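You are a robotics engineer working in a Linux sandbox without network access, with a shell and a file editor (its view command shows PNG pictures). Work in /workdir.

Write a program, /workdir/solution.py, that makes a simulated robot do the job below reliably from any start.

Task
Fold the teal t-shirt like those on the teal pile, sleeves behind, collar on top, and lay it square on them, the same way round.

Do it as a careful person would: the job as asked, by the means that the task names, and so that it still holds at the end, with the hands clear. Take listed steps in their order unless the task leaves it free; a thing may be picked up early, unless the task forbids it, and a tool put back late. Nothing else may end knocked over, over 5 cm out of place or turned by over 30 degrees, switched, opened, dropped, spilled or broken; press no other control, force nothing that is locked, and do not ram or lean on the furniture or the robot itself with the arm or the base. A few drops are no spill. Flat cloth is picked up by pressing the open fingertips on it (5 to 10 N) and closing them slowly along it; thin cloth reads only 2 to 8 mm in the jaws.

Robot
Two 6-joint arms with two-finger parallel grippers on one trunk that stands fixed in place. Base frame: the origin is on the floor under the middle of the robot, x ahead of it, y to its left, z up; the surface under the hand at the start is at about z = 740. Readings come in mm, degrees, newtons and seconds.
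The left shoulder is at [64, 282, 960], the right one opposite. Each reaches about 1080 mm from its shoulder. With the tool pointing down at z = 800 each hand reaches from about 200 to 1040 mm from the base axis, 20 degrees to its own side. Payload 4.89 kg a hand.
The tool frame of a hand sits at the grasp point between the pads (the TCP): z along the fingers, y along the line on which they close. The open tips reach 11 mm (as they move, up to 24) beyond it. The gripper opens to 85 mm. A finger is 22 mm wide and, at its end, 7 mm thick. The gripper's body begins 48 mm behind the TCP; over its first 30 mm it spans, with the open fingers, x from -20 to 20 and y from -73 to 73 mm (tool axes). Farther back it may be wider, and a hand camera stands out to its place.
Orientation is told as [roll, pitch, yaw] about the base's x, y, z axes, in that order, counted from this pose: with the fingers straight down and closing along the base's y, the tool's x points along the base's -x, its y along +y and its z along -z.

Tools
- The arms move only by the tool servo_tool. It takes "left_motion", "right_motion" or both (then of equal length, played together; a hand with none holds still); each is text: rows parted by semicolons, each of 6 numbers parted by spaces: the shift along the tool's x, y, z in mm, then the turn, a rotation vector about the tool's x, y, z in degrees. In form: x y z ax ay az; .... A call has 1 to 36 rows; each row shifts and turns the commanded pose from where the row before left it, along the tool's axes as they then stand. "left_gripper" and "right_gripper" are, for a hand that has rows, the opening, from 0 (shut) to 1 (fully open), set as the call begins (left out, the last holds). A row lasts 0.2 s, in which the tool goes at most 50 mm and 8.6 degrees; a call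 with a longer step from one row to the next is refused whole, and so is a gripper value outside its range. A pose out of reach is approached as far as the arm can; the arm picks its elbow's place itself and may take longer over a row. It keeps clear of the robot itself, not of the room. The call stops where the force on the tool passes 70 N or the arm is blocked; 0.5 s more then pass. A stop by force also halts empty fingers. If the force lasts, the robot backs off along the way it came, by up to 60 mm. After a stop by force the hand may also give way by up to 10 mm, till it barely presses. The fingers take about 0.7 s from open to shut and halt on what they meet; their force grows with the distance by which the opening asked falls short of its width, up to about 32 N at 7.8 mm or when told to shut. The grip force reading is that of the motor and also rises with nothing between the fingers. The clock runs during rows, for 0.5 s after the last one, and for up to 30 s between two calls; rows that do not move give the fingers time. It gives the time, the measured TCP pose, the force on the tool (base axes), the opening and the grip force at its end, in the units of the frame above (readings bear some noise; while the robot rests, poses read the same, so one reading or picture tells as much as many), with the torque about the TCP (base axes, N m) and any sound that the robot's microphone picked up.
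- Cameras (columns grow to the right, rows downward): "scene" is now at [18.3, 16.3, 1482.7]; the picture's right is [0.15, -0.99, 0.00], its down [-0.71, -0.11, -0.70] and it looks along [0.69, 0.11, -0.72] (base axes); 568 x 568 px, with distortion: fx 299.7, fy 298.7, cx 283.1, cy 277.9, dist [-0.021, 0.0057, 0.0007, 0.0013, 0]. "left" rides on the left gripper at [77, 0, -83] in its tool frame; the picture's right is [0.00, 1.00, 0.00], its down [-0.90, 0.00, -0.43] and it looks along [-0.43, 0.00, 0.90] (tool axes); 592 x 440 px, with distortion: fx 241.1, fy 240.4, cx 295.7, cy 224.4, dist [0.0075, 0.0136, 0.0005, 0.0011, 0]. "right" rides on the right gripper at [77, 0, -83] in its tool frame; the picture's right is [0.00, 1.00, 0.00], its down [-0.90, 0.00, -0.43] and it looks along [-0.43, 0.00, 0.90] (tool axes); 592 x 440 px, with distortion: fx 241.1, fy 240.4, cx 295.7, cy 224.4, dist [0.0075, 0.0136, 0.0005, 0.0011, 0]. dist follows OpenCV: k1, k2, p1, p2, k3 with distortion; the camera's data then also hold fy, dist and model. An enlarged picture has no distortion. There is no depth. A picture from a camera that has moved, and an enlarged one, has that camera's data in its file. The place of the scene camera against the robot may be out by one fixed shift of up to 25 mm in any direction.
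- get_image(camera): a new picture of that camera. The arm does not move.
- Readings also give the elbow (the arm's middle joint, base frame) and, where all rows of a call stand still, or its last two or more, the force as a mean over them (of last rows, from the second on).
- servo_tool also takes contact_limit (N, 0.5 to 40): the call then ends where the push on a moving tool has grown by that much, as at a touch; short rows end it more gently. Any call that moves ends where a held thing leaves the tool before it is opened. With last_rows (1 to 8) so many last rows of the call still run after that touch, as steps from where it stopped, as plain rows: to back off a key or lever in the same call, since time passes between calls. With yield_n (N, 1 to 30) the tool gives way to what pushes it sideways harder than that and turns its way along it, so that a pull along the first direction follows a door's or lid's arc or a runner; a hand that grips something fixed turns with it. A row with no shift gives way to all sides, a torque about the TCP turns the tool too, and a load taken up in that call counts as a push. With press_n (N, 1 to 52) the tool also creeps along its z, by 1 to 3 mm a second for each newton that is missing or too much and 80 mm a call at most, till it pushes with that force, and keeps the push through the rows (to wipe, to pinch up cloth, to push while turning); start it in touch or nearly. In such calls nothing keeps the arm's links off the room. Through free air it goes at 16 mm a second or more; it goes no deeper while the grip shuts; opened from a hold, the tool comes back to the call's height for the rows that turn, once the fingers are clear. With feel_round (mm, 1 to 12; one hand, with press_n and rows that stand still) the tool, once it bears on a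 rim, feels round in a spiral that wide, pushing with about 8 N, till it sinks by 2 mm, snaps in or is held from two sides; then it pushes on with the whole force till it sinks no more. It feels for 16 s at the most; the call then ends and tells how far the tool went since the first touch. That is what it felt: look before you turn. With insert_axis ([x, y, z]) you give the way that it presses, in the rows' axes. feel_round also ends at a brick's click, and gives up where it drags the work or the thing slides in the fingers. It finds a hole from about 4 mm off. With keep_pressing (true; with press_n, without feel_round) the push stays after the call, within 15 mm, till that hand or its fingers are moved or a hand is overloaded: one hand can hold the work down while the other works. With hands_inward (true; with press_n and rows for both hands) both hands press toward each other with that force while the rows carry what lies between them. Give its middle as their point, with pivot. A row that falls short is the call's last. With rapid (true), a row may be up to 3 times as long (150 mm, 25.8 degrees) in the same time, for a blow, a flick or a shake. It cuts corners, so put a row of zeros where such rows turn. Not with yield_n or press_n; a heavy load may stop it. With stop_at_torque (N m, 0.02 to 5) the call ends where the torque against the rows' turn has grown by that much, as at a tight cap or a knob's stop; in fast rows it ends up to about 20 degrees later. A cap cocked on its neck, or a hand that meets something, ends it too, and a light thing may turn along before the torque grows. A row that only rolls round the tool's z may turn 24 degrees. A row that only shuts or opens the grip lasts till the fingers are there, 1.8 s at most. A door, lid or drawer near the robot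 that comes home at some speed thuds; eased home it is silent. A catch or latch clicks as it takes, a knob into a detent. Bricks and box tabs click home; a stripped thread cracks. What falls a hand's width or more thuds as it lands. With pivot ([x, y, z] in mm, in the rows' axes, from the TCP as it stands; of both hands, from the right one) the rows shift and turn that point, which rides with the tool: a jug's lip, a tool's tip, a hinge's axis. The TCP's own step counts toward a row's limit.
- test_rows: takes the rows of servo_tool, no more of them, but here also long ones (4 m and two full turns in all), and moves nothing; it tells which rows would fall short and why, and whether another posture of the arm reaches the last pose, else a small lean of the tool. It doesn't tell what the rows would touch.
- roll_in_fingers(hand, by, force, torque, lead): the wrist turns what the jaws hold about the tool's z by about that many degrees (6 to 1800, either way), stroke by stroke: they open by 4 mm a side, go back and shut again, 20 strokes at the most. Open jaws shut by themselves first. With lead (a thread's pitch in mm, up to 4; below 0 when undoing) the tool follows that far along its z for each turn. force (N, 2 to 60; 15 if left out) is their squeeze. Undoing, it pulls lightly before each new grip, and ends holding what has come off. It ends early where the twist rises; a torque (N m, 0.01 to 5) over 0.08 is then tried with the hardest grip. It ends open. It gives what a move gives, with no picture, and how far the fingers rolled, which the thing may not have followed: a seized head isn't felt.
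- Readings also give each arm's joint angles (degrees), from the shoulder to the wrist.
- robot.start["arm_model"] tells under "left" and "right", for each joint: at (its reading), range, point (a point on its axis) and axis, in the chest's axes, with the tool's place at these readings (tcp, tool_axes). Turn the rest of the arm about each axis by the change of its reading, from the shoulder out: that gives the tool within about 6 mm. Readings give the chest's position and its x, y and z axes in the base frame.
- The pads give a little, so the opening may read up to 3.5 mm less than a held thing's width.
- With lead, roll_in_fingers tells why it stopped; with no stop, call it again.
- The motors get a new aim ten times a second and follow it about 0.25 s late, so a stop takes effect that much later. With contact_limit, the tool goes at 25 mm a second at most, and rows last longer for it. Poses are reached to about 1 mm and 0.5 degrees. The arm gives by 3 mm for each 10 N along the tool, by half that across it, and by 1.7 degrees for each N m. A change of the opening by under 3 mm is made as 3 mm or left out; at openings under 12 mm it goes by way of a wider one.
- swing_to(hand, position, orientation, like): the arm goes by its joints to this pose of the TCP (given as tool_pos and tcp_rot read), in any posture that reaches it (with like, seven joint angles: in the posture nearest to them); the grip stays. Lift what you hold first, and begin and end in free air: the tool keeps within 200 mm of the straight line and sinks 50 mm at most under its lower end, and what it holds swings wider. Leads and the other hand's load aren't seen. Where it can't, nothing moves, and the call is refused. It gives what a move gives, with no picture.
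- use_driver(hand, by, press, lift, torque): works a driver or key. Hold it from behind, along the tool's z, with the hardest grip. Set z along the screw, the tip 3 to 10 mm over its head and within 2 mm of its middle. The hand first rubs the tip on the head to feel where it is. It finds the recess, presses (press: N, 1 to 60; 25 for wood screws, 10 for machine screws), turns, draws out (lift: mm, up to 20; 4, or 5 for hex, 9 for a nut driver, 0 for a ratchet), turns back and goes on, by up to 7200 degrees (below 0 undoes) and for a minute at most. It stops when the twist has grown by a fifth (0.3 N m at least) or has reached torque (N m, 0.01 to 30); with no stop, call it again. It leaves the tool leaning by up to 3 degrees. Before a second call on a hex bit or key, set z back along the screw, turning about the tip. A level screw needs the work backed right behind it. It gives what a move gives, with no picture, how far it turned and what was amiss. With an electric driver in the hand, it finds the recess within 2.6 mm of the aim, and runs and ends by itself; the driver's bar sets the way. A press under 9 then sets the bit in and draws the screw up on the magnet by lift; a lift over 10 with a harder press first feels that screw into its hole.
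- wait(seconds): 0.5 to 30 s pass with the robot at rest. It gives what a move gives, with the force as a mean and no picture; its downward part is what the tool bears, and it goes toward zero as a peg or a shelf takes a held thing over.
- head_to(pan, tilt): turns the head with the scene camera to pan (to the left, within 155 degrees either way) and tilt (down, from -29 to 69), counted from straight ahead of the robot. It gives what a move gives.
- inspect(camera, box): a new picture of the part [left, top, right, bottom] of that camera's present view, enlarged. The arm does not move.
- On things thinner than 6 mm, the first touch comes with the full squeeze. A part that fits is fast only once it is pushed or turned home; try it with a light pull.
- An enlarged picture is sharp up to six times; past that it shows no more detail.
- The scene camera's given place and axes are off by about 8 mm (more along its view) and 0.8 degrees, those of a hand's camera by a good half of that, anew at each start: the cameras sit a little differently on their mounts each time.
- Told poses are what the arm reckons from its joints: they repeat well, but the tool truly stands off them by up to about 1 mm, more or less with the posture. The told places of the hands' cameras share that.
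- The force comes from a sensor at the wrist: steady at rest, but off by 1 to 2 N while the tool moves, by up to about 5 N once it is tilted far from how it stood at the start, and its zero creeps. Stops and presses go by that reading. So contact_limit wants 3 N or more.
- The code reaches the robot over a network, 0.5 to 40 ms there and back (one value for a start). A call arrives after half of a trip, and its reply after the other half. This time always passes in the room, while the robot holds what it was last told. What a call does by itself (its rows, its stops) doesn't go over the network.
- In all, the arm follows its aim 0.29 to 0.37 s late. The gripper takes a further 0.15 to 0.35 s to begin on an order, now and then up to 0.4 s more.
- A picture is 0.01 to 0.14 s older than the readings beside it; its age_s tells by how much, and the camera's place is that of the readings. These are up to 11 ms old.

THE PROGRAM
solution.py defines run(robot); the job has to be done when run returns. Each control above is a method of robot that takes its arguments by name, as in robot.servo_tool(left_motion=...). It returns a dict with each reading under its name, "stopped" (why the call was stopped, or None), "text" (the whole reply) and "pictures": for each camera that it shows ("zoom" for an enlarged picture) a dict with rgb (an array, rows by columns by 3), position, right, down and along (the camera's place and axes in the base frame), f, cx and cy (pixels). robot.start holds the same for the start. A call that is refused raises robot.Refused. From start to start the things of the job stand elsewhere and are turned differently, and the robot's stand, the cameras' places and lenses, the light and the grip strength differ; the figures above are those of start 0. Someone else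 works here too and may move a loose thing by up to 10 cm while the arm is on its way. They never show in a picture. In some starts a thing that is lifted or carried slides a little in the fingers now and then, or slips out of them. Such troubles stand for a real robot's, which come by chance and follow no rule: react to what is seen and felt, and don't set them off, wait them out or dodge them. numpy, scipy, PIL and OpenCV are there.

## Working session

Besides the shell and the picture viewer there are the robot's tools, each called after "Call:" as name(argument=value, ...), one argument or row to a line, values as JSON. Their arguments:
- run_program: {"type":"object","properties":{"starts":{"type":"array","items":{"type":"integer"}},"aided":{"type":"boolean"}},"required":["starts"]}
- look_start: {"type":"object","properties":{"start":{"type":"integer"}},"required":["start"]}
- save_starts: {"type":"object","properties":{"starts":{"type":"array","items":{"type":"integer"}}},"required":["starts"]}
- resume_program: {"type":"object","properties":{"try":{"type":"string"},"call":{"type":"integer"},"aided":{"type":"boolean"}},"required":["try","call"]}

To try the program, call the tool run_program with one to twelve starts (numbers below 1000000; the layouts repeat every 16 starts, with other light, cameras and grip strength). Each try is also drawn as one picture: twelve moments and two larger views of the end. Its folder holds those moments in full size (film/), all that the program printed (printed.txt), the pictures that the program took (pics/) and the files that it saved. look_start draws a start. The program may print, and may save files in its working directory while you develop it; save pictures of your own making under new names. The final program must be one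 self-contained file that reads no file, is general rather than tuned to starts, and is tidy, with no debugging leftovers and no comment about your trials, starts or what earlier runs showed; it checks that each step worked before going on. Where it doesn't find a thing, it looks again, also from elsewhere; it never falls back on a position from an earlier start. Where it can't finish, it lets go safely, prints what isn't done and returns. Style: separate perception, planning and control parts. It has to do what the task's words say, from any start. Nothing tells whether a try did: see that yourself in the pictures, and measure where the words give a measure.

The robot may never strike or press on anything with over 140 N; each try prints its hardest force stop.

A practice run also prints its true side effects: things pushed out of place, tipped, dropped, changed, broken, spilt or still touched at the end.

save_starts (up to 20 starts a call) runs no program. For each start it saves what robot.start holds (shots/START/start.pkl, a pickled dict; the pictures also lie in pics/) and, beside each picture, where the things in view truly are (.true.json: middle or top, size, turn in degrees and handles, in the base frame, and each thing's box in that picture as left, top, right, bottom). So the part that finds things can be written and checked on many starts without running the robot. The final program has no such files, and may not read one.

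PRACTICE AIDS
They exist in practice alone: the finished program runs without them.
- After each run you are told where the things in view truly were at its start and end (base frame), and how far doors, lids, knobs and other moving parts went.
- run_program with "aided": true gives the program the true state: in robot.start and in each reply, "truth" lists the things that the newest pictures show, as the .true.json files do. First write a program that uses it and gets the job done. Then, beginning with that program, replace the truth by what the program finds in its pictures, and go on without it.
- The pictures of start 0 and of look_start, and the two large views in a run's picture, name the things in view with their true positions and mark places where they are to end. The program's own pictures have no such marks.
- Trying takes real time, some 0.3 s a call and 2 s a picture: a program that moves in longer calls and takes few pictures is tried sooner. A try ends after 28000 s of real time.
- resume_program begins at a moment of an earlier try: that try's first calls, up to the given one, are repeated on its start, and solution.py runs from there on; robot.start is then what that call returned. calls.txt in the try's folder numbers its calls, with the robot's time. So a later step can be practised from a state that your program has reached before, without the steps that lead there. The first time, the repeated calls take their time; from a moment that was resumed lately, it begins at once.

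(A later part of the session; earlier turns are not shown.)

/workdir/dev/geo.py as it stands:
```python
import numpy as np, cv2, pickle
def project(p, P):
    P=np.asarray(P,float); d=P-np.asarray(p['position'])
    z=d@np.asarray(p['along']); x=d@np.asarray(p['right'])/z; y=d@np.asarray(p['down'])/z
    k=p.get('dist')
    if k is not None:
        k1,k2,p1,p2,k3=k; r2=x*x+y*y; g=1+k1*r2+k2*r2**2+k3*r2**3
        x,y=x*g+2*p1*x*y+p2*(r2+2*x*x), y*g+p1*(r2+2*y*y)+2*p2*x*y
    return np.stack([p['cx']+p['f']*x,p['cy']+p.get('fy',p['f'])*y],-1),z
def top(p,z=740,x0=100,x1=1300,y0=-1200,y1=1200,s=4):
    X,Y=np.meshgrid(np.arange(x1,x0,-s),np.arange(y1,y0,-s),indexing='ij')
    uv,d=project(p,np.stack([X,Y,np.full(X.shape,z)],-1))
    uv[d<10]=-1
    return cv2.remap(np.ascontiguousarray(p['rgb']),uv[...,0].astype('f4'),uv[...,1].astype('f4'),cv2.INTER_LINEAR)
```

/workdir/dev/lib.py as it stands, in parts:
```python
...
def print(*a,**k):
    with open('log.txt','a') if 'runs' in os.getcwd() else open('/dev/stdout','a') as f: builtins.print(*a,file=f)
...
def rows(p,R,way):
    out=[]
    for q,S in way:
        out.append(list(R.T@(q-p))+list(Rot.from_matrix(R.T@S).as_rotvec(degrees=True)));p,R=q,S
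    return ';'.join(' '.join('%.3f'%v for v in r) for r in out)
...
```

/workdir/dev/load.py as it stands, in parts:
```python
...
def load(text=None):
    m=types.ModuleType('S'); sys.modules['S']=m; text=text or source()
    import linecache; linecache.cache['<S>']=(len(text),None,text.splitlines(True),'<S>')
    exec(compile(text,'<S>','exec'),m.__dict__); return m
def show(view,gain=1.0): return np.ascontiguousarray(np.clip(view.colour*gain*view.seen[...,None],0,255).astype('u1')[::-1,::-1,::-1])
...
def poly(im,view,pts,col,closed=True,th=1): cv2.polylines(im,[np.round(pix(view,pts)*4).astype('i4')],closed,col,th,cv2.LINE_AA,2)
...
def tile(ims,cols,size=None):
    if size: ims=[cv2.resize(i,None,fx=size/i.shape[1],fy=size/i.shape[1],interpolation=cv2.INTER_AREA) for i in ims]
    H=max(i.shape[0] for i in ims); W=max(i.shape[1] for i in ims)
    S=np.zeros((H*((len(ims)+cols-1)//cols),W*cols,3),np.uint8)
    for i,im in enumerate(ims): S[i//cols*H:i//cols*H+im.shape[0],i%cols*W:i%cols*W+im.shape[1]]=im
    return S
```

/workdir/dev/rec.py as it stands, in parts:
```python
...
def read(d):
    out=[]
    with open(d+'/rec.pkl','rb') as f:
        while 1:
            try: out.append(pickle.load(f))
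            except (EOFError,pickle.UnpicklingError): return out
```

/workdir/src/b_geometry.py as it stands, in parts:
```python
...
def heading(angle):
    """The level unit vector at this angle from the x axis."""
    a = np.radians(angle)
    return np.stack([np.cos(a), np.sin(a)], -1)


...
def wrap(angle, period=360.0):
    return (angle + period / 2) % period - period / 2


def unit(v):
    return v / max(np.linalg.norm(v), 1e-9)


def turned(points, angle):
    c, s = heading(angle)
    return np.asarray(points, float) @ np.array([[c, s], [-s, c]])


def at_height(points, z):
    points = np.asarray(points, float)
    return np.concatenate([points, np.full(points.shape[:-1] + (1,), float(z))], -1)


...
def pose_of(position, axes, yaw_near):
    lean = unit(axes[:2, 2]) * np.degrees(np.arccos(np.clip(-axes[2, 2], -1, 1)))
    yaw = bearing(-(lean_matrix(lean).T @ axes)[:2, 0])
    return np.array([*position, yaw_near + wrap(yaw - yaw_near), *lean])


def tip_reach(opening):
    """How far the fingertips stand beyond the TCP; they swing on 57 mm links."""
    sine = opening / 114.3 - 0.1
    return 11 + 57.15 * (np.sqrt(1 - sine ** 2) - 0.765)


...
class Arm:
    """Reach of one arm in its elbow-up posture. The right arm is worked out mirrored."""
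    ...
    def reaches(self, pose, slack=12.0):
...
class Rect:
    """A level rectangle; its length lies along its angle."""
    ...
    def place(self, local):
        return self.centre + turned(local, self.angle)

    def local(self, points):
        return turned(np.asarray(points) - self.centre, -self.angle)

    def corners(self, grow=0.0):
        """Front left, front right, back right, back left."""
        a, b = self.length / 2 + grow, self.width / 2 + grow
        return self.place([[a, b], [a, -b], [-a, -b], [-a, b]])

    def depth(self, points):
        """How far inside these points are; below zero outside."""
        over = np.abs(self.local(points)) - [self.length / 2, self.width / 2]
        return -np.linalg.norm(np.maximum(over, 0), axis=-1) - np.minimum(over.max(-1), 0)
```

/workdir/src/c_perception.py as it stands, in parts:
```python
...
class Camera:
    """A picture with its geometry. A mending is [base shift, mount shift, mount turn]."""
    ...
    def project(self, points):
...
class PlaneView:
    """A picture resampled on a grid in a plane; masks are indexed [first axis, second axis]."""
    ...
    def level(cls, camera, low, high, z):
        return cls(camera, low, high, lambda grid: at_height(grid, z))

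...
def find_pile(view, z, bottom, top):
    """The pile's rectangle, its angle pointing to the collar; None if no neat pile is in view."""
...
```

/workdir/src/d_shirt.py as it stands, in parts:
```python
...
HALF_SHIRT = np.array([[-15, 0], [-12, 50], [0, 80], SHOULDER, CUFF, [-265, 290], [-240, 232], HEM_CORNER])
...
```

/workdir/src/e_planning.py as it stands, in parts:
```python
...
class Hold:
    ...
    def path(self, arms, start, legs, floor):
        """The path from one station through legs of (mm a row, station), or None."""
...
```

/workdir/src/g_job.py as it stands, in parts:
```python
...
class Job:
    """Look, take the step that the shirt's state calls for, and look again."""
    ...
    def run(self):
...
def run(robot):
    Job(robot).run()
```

View /workdir/start0/pics/000_scene.png

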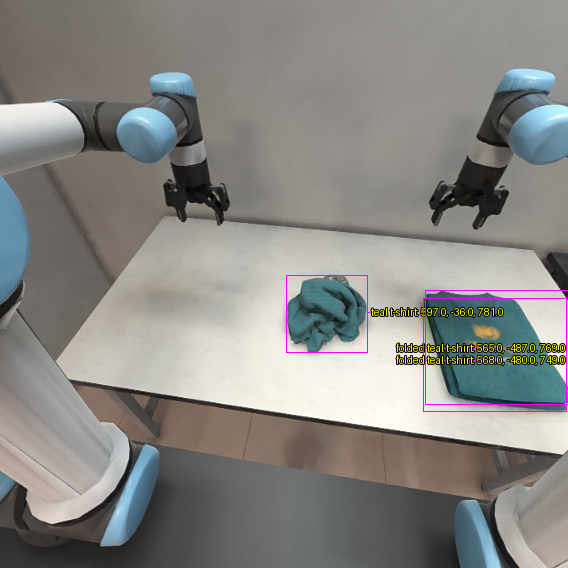

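```bash
cd /workdir; python3 - <<'E'
import sys; sys.path.insert(0,'dev')
import rec,pickle,json,numpy as np
R=rec.read('runs/007_start0')
print([ (n) for n,k,r in R][:60])
for n,k,r in R:
    if n=='inspect':
        p=r['pictures']['zoom']; print(k,{a:(b.shape if a=='rgb' else b) for a,b in p.items()}); print(r.keys()); break
for n,k,r in R:
    if n=='head_to': print(k,r.keys(), r['head pan, tilt'], list(r['pictures']));break
for n,k,r in R:
    if n=='get_image': p=r['pictures']['scene']; print({a:(b.shape if a=='rgb' else b) for a,b in p.items()}); break
for n,k,r in R:
    if n=='servo_tool' and 'contact_limit' in k: print({a:b for a,b in r.items() if a not in('truth',)}); break
print(open('shots/0/pics/000_scene.true.json').read()[:1500])
E
grep -n "LAY" dev/lib.py | head -3
```

```text
['start', 'servo_tool', 'head_to', 'get_image', 'servo_tool', 'head_to', 'get_image', 'inspect', 'note:sight', 'inspect', 'note:sight', 'servo_tool', 'servo_tool', 'servo_tool', 'head_to', 'get_image', 'inspect', 'note:sight', 'inspect', 'note:sight', 'servo_tool', 'head_to', 'get_image', 'inspect', 'note:sight', 'inspect', 'note:sight', 'servo_tool', 'head_to', 'get_image', 'note:piletruth', 'inspect', 'servo_tool', 'get_image', 'servo_tool', 'servo_tool', 'servo_tool', 'servo_tool', 'servo_tool', 'servo_tool', 'servo_tool', 'servo_tool', 'servo_tool', 'get_image', 'inspect']
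{'camera': 'scene', 'box': [230, 194, 320, 284]} {'position': array([ 1.1000e+00, -6.6800e+01,  1.4893e+03]), 'right': array([-0.6087, -0.7934,  0.    ]), 'down': array([-0.5329,  0.4089, -0.7408]), 'along': array([ 0.5878, -0.451 , -0.6717]), 'f': 1878.5, 'cx': 335.2, 'cy': 529.4, 'age_s': 0.109, 'rgb': (568, 568, 3)}
dict_keys(['stopped', 'text', '6.27 times; it has an f, cx and cy of its own', 'truth', 'pictures'])
{'pan': -1.2589603588553837, 'tilt': 45.031682269644286} dict_keys(['stopped', 'text', 'clock', 'left_tool_pos', 'left_tcp_rot', 'left_contact_force', 'left_wrist_torque', 'left_gripper_width', 'left_finger_force', 'left_joint angles', 'left_elbow', 'right_tool_pos', 'right_tcp_rot', 'right_contact_force', 'right_wrist_torque', 'right_gripper_width', 'right_finger_force', 'right_joint angles', 'right_elbow', 'chest position', 'chest axes', 'head pan, tilt', 'truth', 'pictures']) [-1.3, 45.1] []
{'position': array([  20.3,   -2.5, 1483.8]), 'right': array([-0.0231, -0.9997,  0.    ]), 'down': array([-0.7078,  0.0163, -0.7063]), 'along': array([ 0.7061, -0.0163, -0.7079]), 'f': 299.7, 'cx': 283.1, 'cy': 277.9, 'fy': 298.7, 'dist': array([-0.021 ,  0.0057,  0.0007,  0.0013,  0.    ]), 'model': 'radial', 'age_s': 0.1, 'rgb': (568, 568, 3)}
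{'stopped': "stopped in row 2 (right hand): the force on the tool changed by as much as was asked; the commanded pose now lies on the row's line, as far along as the tool got", 'text': "clock: 11.6\nleft_tool_pos: [388.2, -220.3, 805.0]\nleft_tcp_rot: [-0.1, 0.2, 59.5]\nleft_contact_force: [0.4, -0.1, -0.1]\nleft_wrist_torque: [0.01, 0.03, 0.0]\nleft_gripper_width: 0.0\nleft_finger_force: 25.6\nleft_joint angles: [52.1, 42.4, 0.0, 83.0, 125.6, 89.9, 111.6]\nleft_elbow: [231.0, 189.9, 1274.0]\nright_tool_pos: [829.5, -661.3, 764.0]\nright_tcp_rot: [0.1, -0.1, -129.1]\nright_contact_force: [-0.3, 0.3, 1.8]\nright_wrist_torque: [-0.04, -0.06, 0.01]\nright_gripper_width: 0.0\nright_finger_force: 17.2\nright_joint angles: [-27.0, 56.1, 0.0, 63.1, 119.2, 90.1, 102.1]\nright_elbow: [378.0, -574.0, 1197.2]\nright joints allow a turn about the tool's z of: [70.0, -270.0]\nchest position: [0.0, -0.2, 959.9]\nchest axes: [[1.0, 0.0, 0.0], [0.0, 1.0, 0.0], [0.0, 0.0, 1.0]]\nhead pan, tilt: [-37.5, 42.2]\nstopped in row 2 (right hand): the force on the tool changed by as much as was asked; the commanded pose now lies on the row's line, as far along as the tool got", 'clock': 11.6, 'left_tool_pos': [388.2, -220.3, 805.0], 'left_tcp_rot': [-0.1, 0.2, 59.5], 'left_contact_force': [0.4, -0.1, -0.1], 'left_wrist_torque': [0.01, 0.03, 0.0], 'left_gripper_width': 0.0, 'left_finger_force': 25.6, 'left_joint angles': [52.1, 42.4, 0.0, 83.0, 125.6, 89.9, 111.6], 'left_elbow': [231.0, 189.9, 1274.0], 'right_tool_pos': [829.5, -661.3, 764.0], 'right_tcp_rot': [0.1, -0.1, -129.1], 'right_contact_force': [-0.3, 0.3, 1.8], 'right_wrist_torque': [-0.04, -0.06, 0.01], 'right_gripper_width': 0.0, 'right_finger_force': 17.2, 'right_joint angles': [-27.0, 56.1, 0.0, 63.1, 119.2, 90.1, 102.1], 'right_elbow':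 [378.0, -574.0, 1197.2], "right joints allow a turn about the tool's z of": [70.0, -270.0], 'chest position': [0.0, -0.2, 959.9], 'chest axes': [[1.0, 0.0, 0.0], [0.0, 1.0, 0.0], [0.0, 0.0, 1.0]], 'head pan, tilt': [-37.5, 42.2], 'stopped in row 2 (right hand)': "the force on the tool changed by as much as was asked; the commanded pose now lies on the row's line, as far along as the tool got", 'pictures': {}}
{"time_s": 0.0, "things": [{"name": "teal t-shirt", "centre": [597.0, -36.0, 781.0], "corners": [[584.0, -149.0, 769.0], [738.0, -37.0, 742.0], [600.0, 84.0, 747.0], [456.0, 4.0, 753.0]], "top_z": 881.0, "own_corners": [[460.0, 6.0, 742.0], [596.0, -17.0, 741.0], [512.0, -114.0, 743.0], [526.0, 42.0, 741.0]], "lies_open": 0.13, "neck": [737.0, -44.0, 749.0], "box": [286, 275, 367, 352]}, {"name": "folded teal t-shirt", "centre": [565.0, -487.0, 769.0], "size": [286.0, 372.0, 20.0], "yaw": -86.0, "tilt": 0, "foot_top_z": [760.0, 779.0], "box": [425, 290, 575, 404]}, {"name": "folded teal t-shirt", "centre": [568.0, -480.0, 749.0], "size": [286.0, 372.0, 20.0], "yaw": -89.0, "tilt": 0, "foot_top_z": [736.0, 762.0], "box": [423, 298, 566, 411]}]}
106:LAY={0:(280,700,-340),1:(245,770,-270),2:(435,600,-420),3:(385,490,-420),4:(405,530,-350),5:(490,510,-380),6:(405,590,-280),7:(385,690,-330),8:(445,660,-400),9:(195,890,0),10:(200,1030,120),11:(410,620,-380),12:(275,620,-360),13:(450,470,-420),14:(240,850,-190),15:(295,690,-240)}
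```

```bash
cd /workdir; cat > dev/mock.py <<'E'
"""crude offline robot: perfect kinematics, one-sheet PBD cloth without self collision, flat-shaded pictures"""
import pickle,json,numpy as np,cv2,time
from scipy.spatial.transform import Rotation
LAY={0:(280,700,-340),1:(245,770,-270),2:(435,600,-420),3:(385,490,-420),4:(405,530,-350),5:(490,510,-380),6:(405,590,-280),7:(385,690,-330),8:(445,660,-400),9:(195,890,0),10:(200,1030,120),11:(410,620,-380),12:(275,620,-360),13:(450,470,-420),14:(240,850,-190),15:(295,690,-240)}
class Refused(Exception): pass
class Cloth:
    def __init__(s,S,h=24.):
        out=np.vstack([S.HALF_SHIRT,S.HALF_SHIRT[:0:-1]*[1,-1]]).astype('f4')
        from scipy.spatial import Delaunay
        b=[]
        for a,c in zip(out,np.roll(out,-1,0)):
            n=max(1,int(round(np.linalg.norm(c-a)/h))); b+=[a+(c-a)*i/n for i in range(n)]
        g=[(x,y+(i%2)*h/2) for i,x in enumerate(np.arange(-700,0,h*.87)) for y in np.arange(-400,400,h)]
        g=[p for p in g if cv2.pointPolygonTest(out,(float(p[0]),float(p[1])),True)>h*.55]
        s.rest=np.vstack([b,g]).astype(float); T=Delaunay(s.rest).simplices
        T=np.array([t for t in T if cv2.pointPolygonTest(out,tuple(float(v) for v in s.rest[t].mean(0)),True)>1]); s.T=T
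        E={}
        for t in T:
            for i in range(3): E.setdefault(tuple(sorted((t[i],t[(i+1)%3]))),[]).append(t[(i+2)%3])
        s.E=np.array(list(E)); s.B=np.array([v for v in E.values() if len(v)==2])
        import scipy.sparse as sp, scipy.sparse.linalg as sl
        s.n=n=len(s.rest); s.all=np.vstack([s.E,s.B]); m=len(s.all)
        s.D=sp.csr_matrix((np.r_[np.ones(m),-np.ones(m)],(np.r_[np.arange(m),np.arange(m)],np.r_[s.all[:,0],s.all[:,1]])),shape=(m,n))
        s.w=np.r_[np.full(len(s.E),40.),np.full(len(s.B),0.5)]; s.L=np.linalg.norm(s.D@s.rest,axis=1)
        s.A=(sp.eye(n)+s.D.T@sp.diags(s.w)@s.D).tocsc(); s.Dw=(s.D.T@sp.diags(s.w)).tocsr(); s.key=None
        c=s.rest[T].mean(1); s.orange=(np.abs(c[:,0]+174)<25)&(np.abs(c[:,1])<50); s.white=(np.abs(c[:,0]+250)<13)&(np.abs(c[:,1])<45)
        s.up=np.sign(np.cross(np.c_[s.rest[T[:,1]]-s.rest[T[:,0]],np.zeros(len(T))],np.c_[s.rest[T[:,2]]-s.rest[T[:,0]],np.zeros(len(T))])[:,2])
    def step(s,pins,ground,dt=0.02):
        import scipy.sparse as sp, scipy.sparse.linalg as sl
        key=tuple(sorted(pins))
        if key!=s.key:
            d=np.zeros(s.n); d[list(key)]=500; s.pd=d; s.lu=sl.splu((s.A+sp.diags(d)).tocsc()); s.key=key
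        tgt=np.zeros((s.n,3))
        for i,p in pins.items(): tgt[i]=p*500
        y=s.x+s.v*dt*0.93+[0,0,-9810*dt*dt]; x=y.copy(); lam=np.zeros((s.n,3)); g=ground(s.x)
        for it in range(9):
            d=s.D@x; d*=(s.L/np.maximum(np.linalg.norm(d,axis=1),1e-6))[:,None]
            x=s.lu.solve(y+lam+s.Dw@d+tgt)
            lam[:,2]=np.maximum(lam[:,2]+g-x[:,2],0)
            t=lam[:,:2]-(x-s.x)[:,:2]; nt=np.linalg.norm(t,axis=1); lam[:,:2]=t*np.minimum(1,0.7*lam[:,2]/np.maximum(nt,1e-9))[:,None]
        x[:,2]=np.maximum(x[:,2],g); s.v=(x-s.x)/dt; s.x=x
class Mock:
    Refused=Refused
    def __init__(s,S,no,flat=None):
        s.S=S; st=pickle.load(open(f'/workdir/shots/{no}/start.pkl','rb')); s.start=st; s.r=dict(st); s.r['pictures']={}
        tr=json.load(open(f'/workdir/shots/{no}/pics/000_scene.true.json'))['things']
        if not any(t['name'].startswith('folded') for t in tr):
            import glob
            for f in glob.glob(f'/workdir/shots/{no%16}/pics/*.true.json')+glob.glob(f'/workdir/shots/{no%16+16}/pics/*.true.json'): tr+=json.load(open(f))['things']
        P=[t for t in tr if t['name'].startswith('folded')]; near,left,pl=LAY[no%16]
        s.pile=S.Rect(np.array(P[0]['centre'][:2],float),P[0]['yaw']+90,358,276) if P else S.Rect(np.array([near+335.,pl-160]),0,358,276)
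        s.pile.angle=S.wrap(s.pile.angle,180); s.home=s.pile.centre.copy()
        s.low=np.array([near,left-1500.]); s.high=np.array([near+750.,left])
        s.eye=np.array(st['pictures']['scene']['position']); s.head=list(st['head pan, tilt']); s.clock=0.
        ch=np.array(st['chest position']); s.arms={h:S.Arm(h,st['arm_model'][h],ch) for h in S.HANDS}
        s.p={h:np.array(st[h+'_tool_pos'],float) for h in S.HANDS}
        s.ax={h:Rotation.from_euler('xyz',st[h+'_tcp_rot'],degrees=True).as_matrix()@S.FINGERS_DOWN for h in S.HANDS}
        s.w={h:85. for h in S.HANDS}; s.held={h:{} for h in S.HANDS}; s.yaw={h:0. for h in S.HANDS}
        s.c=c=Cloth(S); heap=np.array([t for t in tr if t['name']=='teal t-shirt'][0]['centre'][:2]); rng=np.random.default_rng(no)
        if flat is not None: c.x=S.at_height(S.turned(c.rest-S.SHIRT_MIDDLE,flat[2])+flat[:2],742)
        else:
            q=S.turned(c.rest-S.SHIRT_MIDDLE,rng.uniform(0,360))
            for k in range(3):
                n=S.heading(rng.uniform(0,360)); d=q@n-np.percentile(q@n,62); q=q-2*np.maximum(d,0)[:,None]*n
            c.x=S.at_height(q-q.mean(0)+heap,745)+rng.normal(0,.5,(c.n,3))
        c.v=np.zeros_like(c.x); s.awake=True; s.film=[]; s.tick(0.4); s.warn=[]
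    def ground(s,x):
        g=np.where(np.minimum(x[:,:2]-s.low,s.high-x[:,:2]).min(1)>0,742.,0.)
        g=np.where((s.pile.depth(x[:,:2])>0)&(x[:,2]>765),778.,g)
        return np.where(x[:,2]<g-25,0,g)
    def tip(s,h): return s.p[h]+s.S.tip_reach(s.w[h])*s.ax[h][:,2]
    def tick(s,t):
        for _ in range(int(round(t/0.02))):
            pins={i:s.tip(h)+s.ax[h]@o for h in s.held for i,o in s.held[h].items()}
            if pins or s.awake:
                s.c.step(pins,s.ground); s.awake=bool(pins) or np.abs(s.c.v).max()>30
            s.clock+=0.02
    def reply(s,stopped=None,force=None,**k):
        r=dict(s.r,stopped=stopped,clock=round(s.clock,1),**k); r['head pan, tilt']=list(s.head)
        for h in s.p:
            r[h+'_tool_pos']=s.p[h].tolist(); r[h+'_tcp_rot']=Rotation.from_matrix(s.ax[h]@s.S.FINGERS_DOWN).as_euler('xyz',degrees=True).tolist()
            r[h+'_gripper_width']=4. if s.held[h] else s.w[h]; r[h+'_contact_force']=[0,0,(force or {}).get(h,0)]
        return r
    def surface(s,p): return 776 if s.pile.depth(p[:2])>0 else 740
    def servo_tool(s,rapid=False,contact_limit=None,press_n=None,**k):
        S=s.S; rows={h:np.array([[float(v) for v in r.split()] for r in k[h+'_motion'].split(';')]) for h in S.HANDS if h+'_motion' in k}
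        assert len({len(r) for r in rows.values()})==1 and all(len(r)<=36 for r in rows.values())
        for h,r in rows.items():
            m=3 if rapid else 1
            if np.linalg.norm(r[:,:3],axis=1).max()>50*m or np.linalg.norm(r[:,3:],axis=1).max()>8.6*m: raise Refused('row too long')
            if rapid and press_n: raise Refused('rapid press')
        for h in S.HANDS:
            if h+'_gripper' in k:
                assert h in rows; w=k[h+'_gripper']*85
                if w<1 and s.w[h]>1:
                    s.w[h]=0; t=s.tip(h); d=np.linalg.norm(s.c.x-t,axis=1); s.tick(0.8)
                    s.held[h]={i:s.ax[h].T@(s.c.x[i]-t)*0.6 for i in np.flatnonzero(d<21)}
                elif w>=1: s.awake|=bool(s.held[h]); s.held[h]={}
                s.w[h]=w
        for j in range(len(next(iter(rows.values())))):
            p0={h:(s.p[h].copy(),s.ax[h].copy()) for h in rows}
            for f in np.arange(1,11)/10:
                for h,r in rows.items():
                    s.p[h]=p0[h][0]+p0[h][1]@r[j,:3]*f; s.ax[h]=p0[h][1]@Rotation.from_rotvec(r[j,3:]*f,degrees=True).as_matrix()
                    t=s.tip(h)
                    if contact_limit and t[2]<=s.surface(t): return s.reply('touch')
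                    if s.w[h]>60 and t[2]<760:
                        for e in (-1,1):
                            q=t[:2]+e*46*s.ax[h][:2,1]; d=s.pile.depth(q)+11
                            if d>0:
                                v=S.unit((p0[h][1]@r[j,:3])[:2])
                                for _ in range(40):
                                    if s.pile.depth(q)+11>0: s.pile.centre=s.pile.centre+v; s.c.x[s.c.x[:,2]>770,:2]+=v
                    elif t[2]<s.surface(t)-6: s.warn.append(f'{h} rams {t.round()}'); return s.reply('force')
                if contact_limit and all(s.held.values()):
                    a,b=(list(s.held[h]) for h in S.HANDS)
                    if np.linalg.norm(s.tip('left')-s.tip('right'))>np.linalg.norm(s.c.rest[a][:,None]-s.c.rest[b],axis=2).min()+18: return s.reply('taut')
                s.tick(0.02)
            for h in rows:
                pose=S.pose_of(s.p[h],s.ax[h],s.yaw[h]); s.yaw[h]=pose[3]
                if not s.arms[h].reaches(pose,0): s.warn.append(f't={s.clock:.0f} {h} out of reach {pose.round()}')
            L,R=(s.p[h] for h in S.HANDS)
            if np.linalg.norm(L-R)<150: s.warn.append(f't={s.clock:.0f} hands close')
            if (s.awake or min(L[2],R[2])<800) and j%3==2: s.snap()
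        s.tick(0.5)
        return s.reply(force={h:7 for h in rows if s.tip(h)[2]<s.surface(s.tip(h))+12})
    def snap(s):
        pic=s.cam([0,45],np.array([-200,0,1700.]),420); im=s.render(pic,True); cv2.putText(im,'%.0f'%s.clock,(5,40),0,1.4,(255,255,0),3); s.film.append(cv2.resize(im[130:480,:,::-1],None,fx=.45,fy=.45,interpolation=cv2.INTER_AREA)); cv2.putText(s.film[-1],'%.0f'%s.clock,(3,14),0,.5,(0,255,255),1)
    def head_to(s,pan,tilt): s.head=[pan,tilt]; s.tick(1); return s.reply()
    def cam(s,head,eye,f=300):
        p,t=np.radians(head); al=np.array([np.cos(p)*np.cos(t),np.sin(p)*np.cos(t),-np.sin(t)]); r=np.array([np.sin(p),-np.cos(p),0])
        return dict(position=eye,right=r,down=np.cross(al,r),along=al,f=f,cx=283.5,cy=283.5,rgb=np.zeros((568,568,3),'u1'))
    def render(s,pic,hands=False):
        S=s.S; cam=S.Camera(pic); im=np.full((568,568,3),120,'u1')
        def fill(pts,col):
            p=(np.asarray(pts,float)-cam.position)@cam.axes; uv=cam.middle+cam.focal*p[:,:2]/np.maximum(p[:,2:],30)
            cv2.fillPoly(im,[np.round(uv*8).astype('i4')],col,cv2.LINE_8,3)
        fill(S.at_height([s.low,[s.low[0],s.high[1]],s.high,[s.high[0],s.low[1]]],740),(200,200,200))
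        C=s.pile.corners()
        for i in range(4): fill([[*C[i],740],[*C[i-1],740],[*C[i-1],776],[*C[i],776]],(25,70,72))
        fill(S.at_height(C,776),(30,90,92))
        fill(S.at_height(S.Rect(s.pile.place([4,0]),s.pile.angle,40,80).corners(),776),(200,140,50)); fill(S.at_height(S.Rect(s.pile.place([-60,0]),s.pile.angle,12,80).corners(),776),(180,185,185))
        c=s.c; X=c.x[c.T]; n=np.cross(X[:,1]-X[:,0],X[:,2]-X[:,0])*c.up[:,None]; n/=np.linalg.norm(n,axis=1,keepdims=True)+1e-9
        front=(n*(cam.position-X.mean(1))).sum(1)>0
        for i in np.argsort(X[:,:,2].mean(1)+12*front):
            col=(200,140,50) if front[i] and c.orange[i] else (180,185,185) if front[i] and c.white[i] else np.array((34,100,102) if front[i] else (28,85,87))*(0.75+.25*abs(n[i,2]))
            fill(X[i],tuple(float(v) for v in col))
        if hands:
            for h,col in zip(S.HANDS,((255,0,0),(0,0,255))):
                t=s.tip(h); uv=cam.project(np.array([t,t-200*s.ax[h][:,2]])).astype(int); cv2.line(im,tuple(uv[0]),tuple(uv[1]),col,4)
        return im
    def get_image(s,camera):
        pic=s.cam(s.head,s.eye); pic['rgb']=s.render(pic); return {'stopped':None,'pictures':{'scene':pic}}
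    def inspect(s,camera,box):
        pic=s.cam(s.head,s.eye); l,t,r,b=box; assert r>l and b>t; k=568/max(r-l,b-t)
        pic.update(f=300*k,cx=(283.5-l+.5)*k-.5,cy=(283.5-t+.5)*k-.5); pic['rgb']=s.render(pic)[:int((b-t)*k),:int((r-l)*k)]
        return {'stopped':None,'pictures':{'zoom':pic}}
    def result(s):
        q=s.pile.local(s.c.x[:,:2]); neck=q[np.argmin(np.linalg.norm(s.c.rest-[-15,0],axis=1))]
        return 'x %.0f..%.0f y %.0f..%.0f neck %s pile moved %.0f'%(q[:,0].min(),q[:,0].max(),q[:,1].min(),q[:,1].max(),neck.round(),np.linalg.norm(s.pile.centre-s.home))
E
cat > dev/trymock.py <<'E'
import sys,time,traceback; sys.path.insert(0,'/workdir/dev')
import numpy as np,cv2,load,mock
S=load.load()
for no in map(int,sys.argv[2:]):
    flat=None
    if sys.argv[1]!='heap':
        near,left,pl=mock.LAY[no%16]; flat=np.array([near+330,min(left-380,pl+480),float(sys.argv[1])])
    M=mock.Mock(S,no,flat); job=S.Job(M); t=time.time(); S.MOST_STEPS=10
    rec=job.recover
    def recover(*a):
        print('   trouble',sys.exc_info()[1]); rec(*a)
    job.recover=recover
    try: job.run()
    except Exception: traceback.print_exc()
    print(no,job.moves,'clock %.0f real %.0f'%(M.clock,time.time()-t),M.result(),M.warn[:3],len(M.warn),flush=True)
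    M.snap(); F=M.film; F=[F[i] for i in np.unique(np.linspace(0,len(F)-1,48).astype(int))]
    cv2.imwrite(f'/tmp/mock{no}.png',load.tile(F,6))
E
timeout 500 python3 dev/trymock.py 90 0
```

```text
   trouble the shirts aren't to be seen
   trouble the fingers caught no cloth
0 ['apex', 'first side', 'second side', 'stack', 'trouble', 'one corner', 'trouble', 'one corner', 'ends', 'shoulders', 'apex', 'first side'] clock 217 real 32 x -200..415 y 170..838 neck [321. 318.] pile moved 1 [] 0
```

View /tmp/mock0.png

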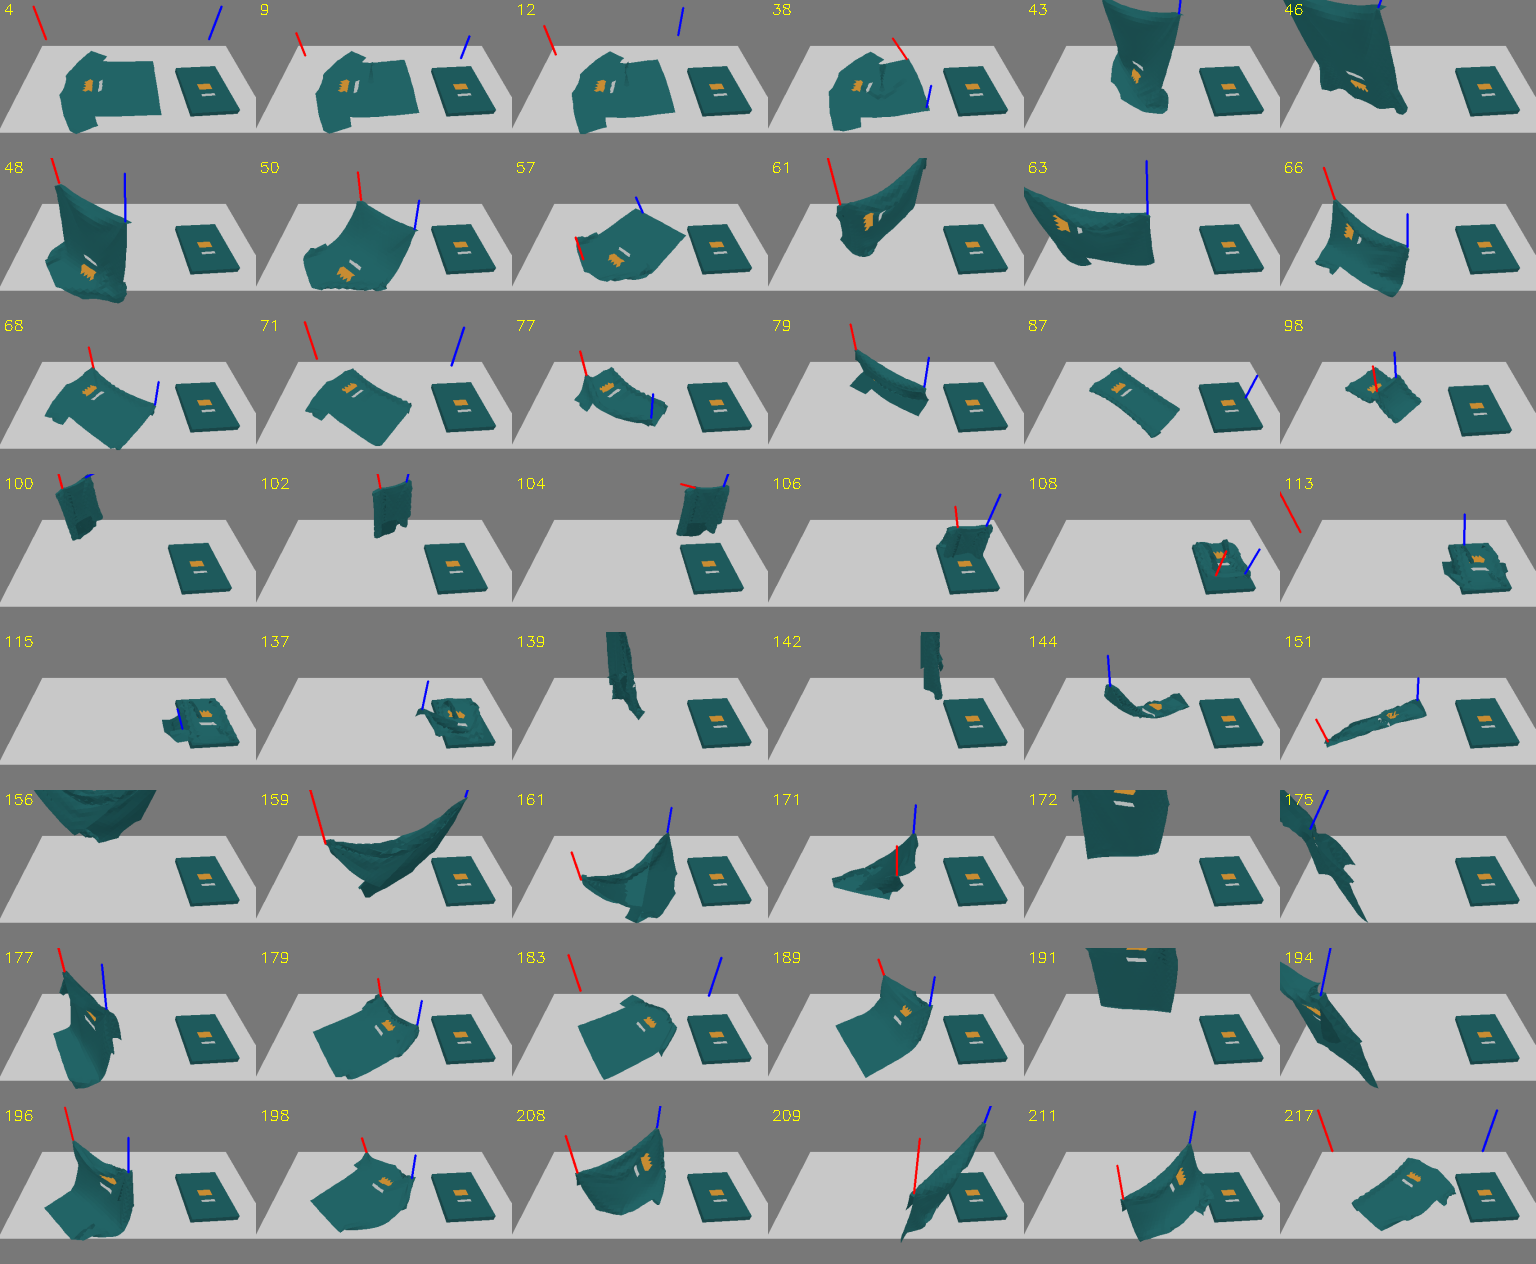

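```bash
cd /workdir; python3 - <<'E'
import re
s=open('dev/trymock.py').read()
s=s.replace("        print('   trouble',sys.exc_info()[1]); rec(*a)","        print('   trouble',job.moves[-1:],sys.exc_info()[1])\n        if job.moves[-1:]==['stack']: raise KeyboardInterrupt\n        rec(*a)").replace("    except Exception: traceback","    except KeyboardInterrupt: pass\n    except Exception: traceback")
open('dev/trymock.py','w').write(s)
E
export OMP_NUM_THREADS=1 OPENBLAS_NUM_THREADS=1; (timeout 560 python3 dev/trymock.py heap 0 1 2 3 4 5 6 7 > /tmp/a.txt 2>&1 &  timeout 560 python3 dev/trymock.py heap 8 9 10 11 12 13 14 15 > /tmp/b.txt 2>&1; wait); cat /tmp/a.txt /tmp/b.txt | cut -c1-330
```

```text
0 ['one corner', 'ends', 'apex', 'first side', 'second side', 'stack'] clock 151 real 17 x -174..194 y -151..148 neck [178. -82.] pile moved 1 [] 0
   trouble ['stack'] the shirts aren't to be seen
1 ['one corner', 'ends', 'apex', 'first side', 'second side', 'stack'] clock 157 real 18 x -173..187 y -154..273 neck [150. 104.] pile moved 0 [] 0
   trouble ['stack'] the shirts aren't to be seen
2 ['one corner', 'ends', 'apex', 'right side', 'first side', 'second side', 'stack'] clock 176 real 23 x -181..193 y -162..233 neck [180.   3.] pile moved 3 [] 0
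   trouble ['second side'] the shirts aren't to be seen
   trouble ['trouble'] the shirts aren't to be seen
   trouble ['trouble'] the shirts aren't to be seen
   trouble ['trouble'] the shirts aren't to be seen
3 ['one corner', 'ends', 'apex', 'left side', 'first side', 'second side', 'trouble', 'trouble', 'trouble', 'trouble'] clock 175 real 20 x -145..428 y 102..708 neck [347. 193.] pile moved 250 [] 0
Traceback (most recent call last):
  File "/workdir/dev/trymock.py", line 15, in <module>
    try: job.run()
         ~~~~~~~^^
S.Trouble: the shirts aren't to be seen
4 [] clock 31 real 2 x -372..59 y 4..574 neck [-158.  285.] pile moved 0 [] 0
5 ['one corner', 'ends', 'apex', 'apex', 'right side', 'right side', 'left side', 'one corner', 'ends', 'apex'] clock 203 real 24 x -293..237 y 269..733 neck [-137.  307.] pile moved 0 [] 0
   trouble ['stack'] the shirts aren't to be seen
6 ['one corner', 'ends', 'apex', 'apex', 'first side', 'second side', 'stack'] clock 173 real 19 x -174..190 y -138..226 neck [185.   5.] pile moved 0 [] 0
7 ['one corner', 'ends', 'shoulders', 'apex', 'apex', 'apex', 'one corner', 'ends', 'apex', 'apex'] clock 207 real 26 x -342..280 y 383..1055 neck [-254.  502.] pile moved 0 [] 0
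8 ['one corner', 'ends', 'apex', 'apex', 'apex', 'one corner', 'ends', 'apex', 'left side', 'first side'] clock 204 real 31 x -179..350 y 365..1016 neck [232. 430.] pile moved 0 [] 0
9 ['one corner', 'ends', 'apex', 'apex', 'apex', 'one corner', 'ends', 'apex', 'apex', 'first side'] clock 215 real 33 x -218..293 y -315..324 neck [ 187. -225.] pile moved 0 ['t=206 left out of reach [ 201.  304. 1280.  129.   -9.   -5.]'] 1
Traceback (most recent call last):
  File "/workdir/dev/trymock.py", line 15, in <module>
    try: job.run()
         ~~~~~~~^^
S.Trouble: the shirts aren't to be seen
10 [] clock 31 real 2 x -226..218 y 141..507 neck [127. 175.] pile moved 0 [] 0
11 ['one corner', 'ends', 'apex', 'apex', 'first side', 'second side', 'stack'] clock 167 real 18 x -176..186 y -152..159 neck [181.  24.] pile moved 0 [] 0
   trouble ['stack'] the shirts aren't to be seen
12 ['one corner', 'ends', 'apex', 'left side', 'first side', 'second side', 'stack'] clock 177 real 18 x -213..159 y -168..400 neck [107.  37.] pile moved 1 [] 0
13 ['first side', 'apex', 'apex', 'one corner', 'ends', 'apex', 'hem', 'apex', 'apex', 'apex'] clock 199 real 23 x -197..258 y 302..802 neck [-86. 430.] pile moved 0 [] 0
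14 ['one corner', 'ends', 'apex', 'left side', 'first side', 'second side', 'apex', 'left side', 'first side', 'second side'] clock 204 real 24 x -153..435 y 196..806 neck [327. 263.] pile moved 90 [] 0
15 ['one corner', 'ends', 'apex', 'right side', 'hem', 'right side', 'first side', 'second side', 'stack'] clock 190 real 23 x -162..200 y -206..216 neck [185.  16.] pile moved 0 [] 0
```

```bash
cd /workdir; cat > /tmp/p.py <<'E'
import sys; sys.path.insert(0,'dev')
import rec,load,pickle,numpy as np,cv2
S=load.load(); M=pickle.load(open('/tmp/M.pkl','rb')); ims=[]
for no in (0,2,9,15):
    R=rec.read(f'runs/007_start{no}')
    i=[j for j,(n,k,r) in enumerate(R) if n=='note:piletruth'][0]
    pic=R[i+1][2]['pictures']['zoom']; tr=R[i][1]['pile']
    m=M[no] if no in M else None
    cam=S.Camera(pic,m); c=np.array(tr[0]['centre'][:2])
    v=S.PlaneView.level(cam,c-280,c+280,776); im=load.show(v,1.6)
    for t in tr: load.poly(im,v,S.Rect(np.array(t['centre'][:2]),t['yaw']+90,372,286).corners(),(0,0,255) if t['centre'][2]>760 else (255,0,0))
    p=S.find_pile(v,776,742,776); load.poly(im,v,p.corners(),(0,255,255)); print(no,p,[(t['centre'],t['yaw']) for t in tr])
    ims.append(cv2.resize(im,None,fx=1.5,fy=1.5))
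    h=[r for n,k,r in R if n=='get_image' and k['camera']=='right'][0]['pictures']['right']
    v=S.PlaneView.level(S.Camera(h),c-280,c+280,776); im=load.show(v,1.6)
    for t in tr: load.poly(im,v,S.Rect(np.array(t['centre'][:2]),t['yaw']+90,372,286).corners(),(0,0,255) if t['centre'][2]>760 else (255,0,0))
    ims.append(cv2.resize(im,None,fx=1.5,fy=1.5))
cv2.imwrite('/tmp/o.png',load.tile(ims[0::2]+ims[1::2],4))
E
python3 /tmp/p.py
```

```text
0 Rect(centre=array([ 561.95828259, -487.26274362]), angle=np.float64(2.371635839642579), length=np.float64(362.2279882032866), width=np.float64(274.47641906592327)) [([565.0, -487.0, 769.0], -86.0)]Traceback (most recent call last):
  File "/tmp/p.py", line 6, in <module>
    i=[j for j,(n,k,r) in enumerate(R) if n=='note:piletruth'][0]
      ~~~~~~~~~~~~~~~~~~~~~~~~~~~~~~~~~~~~~~~~~~~~~~~~~~~~~~~~^^^
IndexError: list index out of range
```

View /tmp/o.png

```text
The path /tmp/o.png does not exist. Please provide a valid path.
```

```bash
cd /workdir; sed -i 's/(0,2,9,15)/(0,1,14,15)/' /tmp/p.py; python3 /tmp/p.py
```

```text
0 Rect(centre=array([ 561.95828259, -487.26274362]), angle=np.float64(2.371635839642579), length=np.float64(362.2279882032866), width=np.float64(274.47641906592327)) [([565.0, -487.0, 769.0], -86.0)]
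1 Rect(centre=array([ 574.4085529 , -428.96707327]), angle=np.float64(-11.058929577024628), length=np.float64(363.1967490806867), width=np.float64(276.1184533568092)) [([575.0, -436.0, 769.0], -100.0), ([579.0, -433.0, 749.0], -102.0)]
14 Rect(centre=array([ 469.64261475, -329.92073822]), angle=np.float64(4.520014509199854), length=np.float64(361.8414611719936), width=np.float64(275.4111671388983)) [([470.0, -336.0, 769.0], -84.0), ([473.0, -326.0, 749.0], -86.0)]
15 Rect(centre=array([ 613.77144359, -413.76459764]), angle=np.float64(18.57286633796889), length=np.float64(360.8832904674299), width=np.float64(275.62359551028857)) [([617.0, -415.0, 769.0], -69.0), ([616.0, -414.0, 749.0], -72.0)]
```

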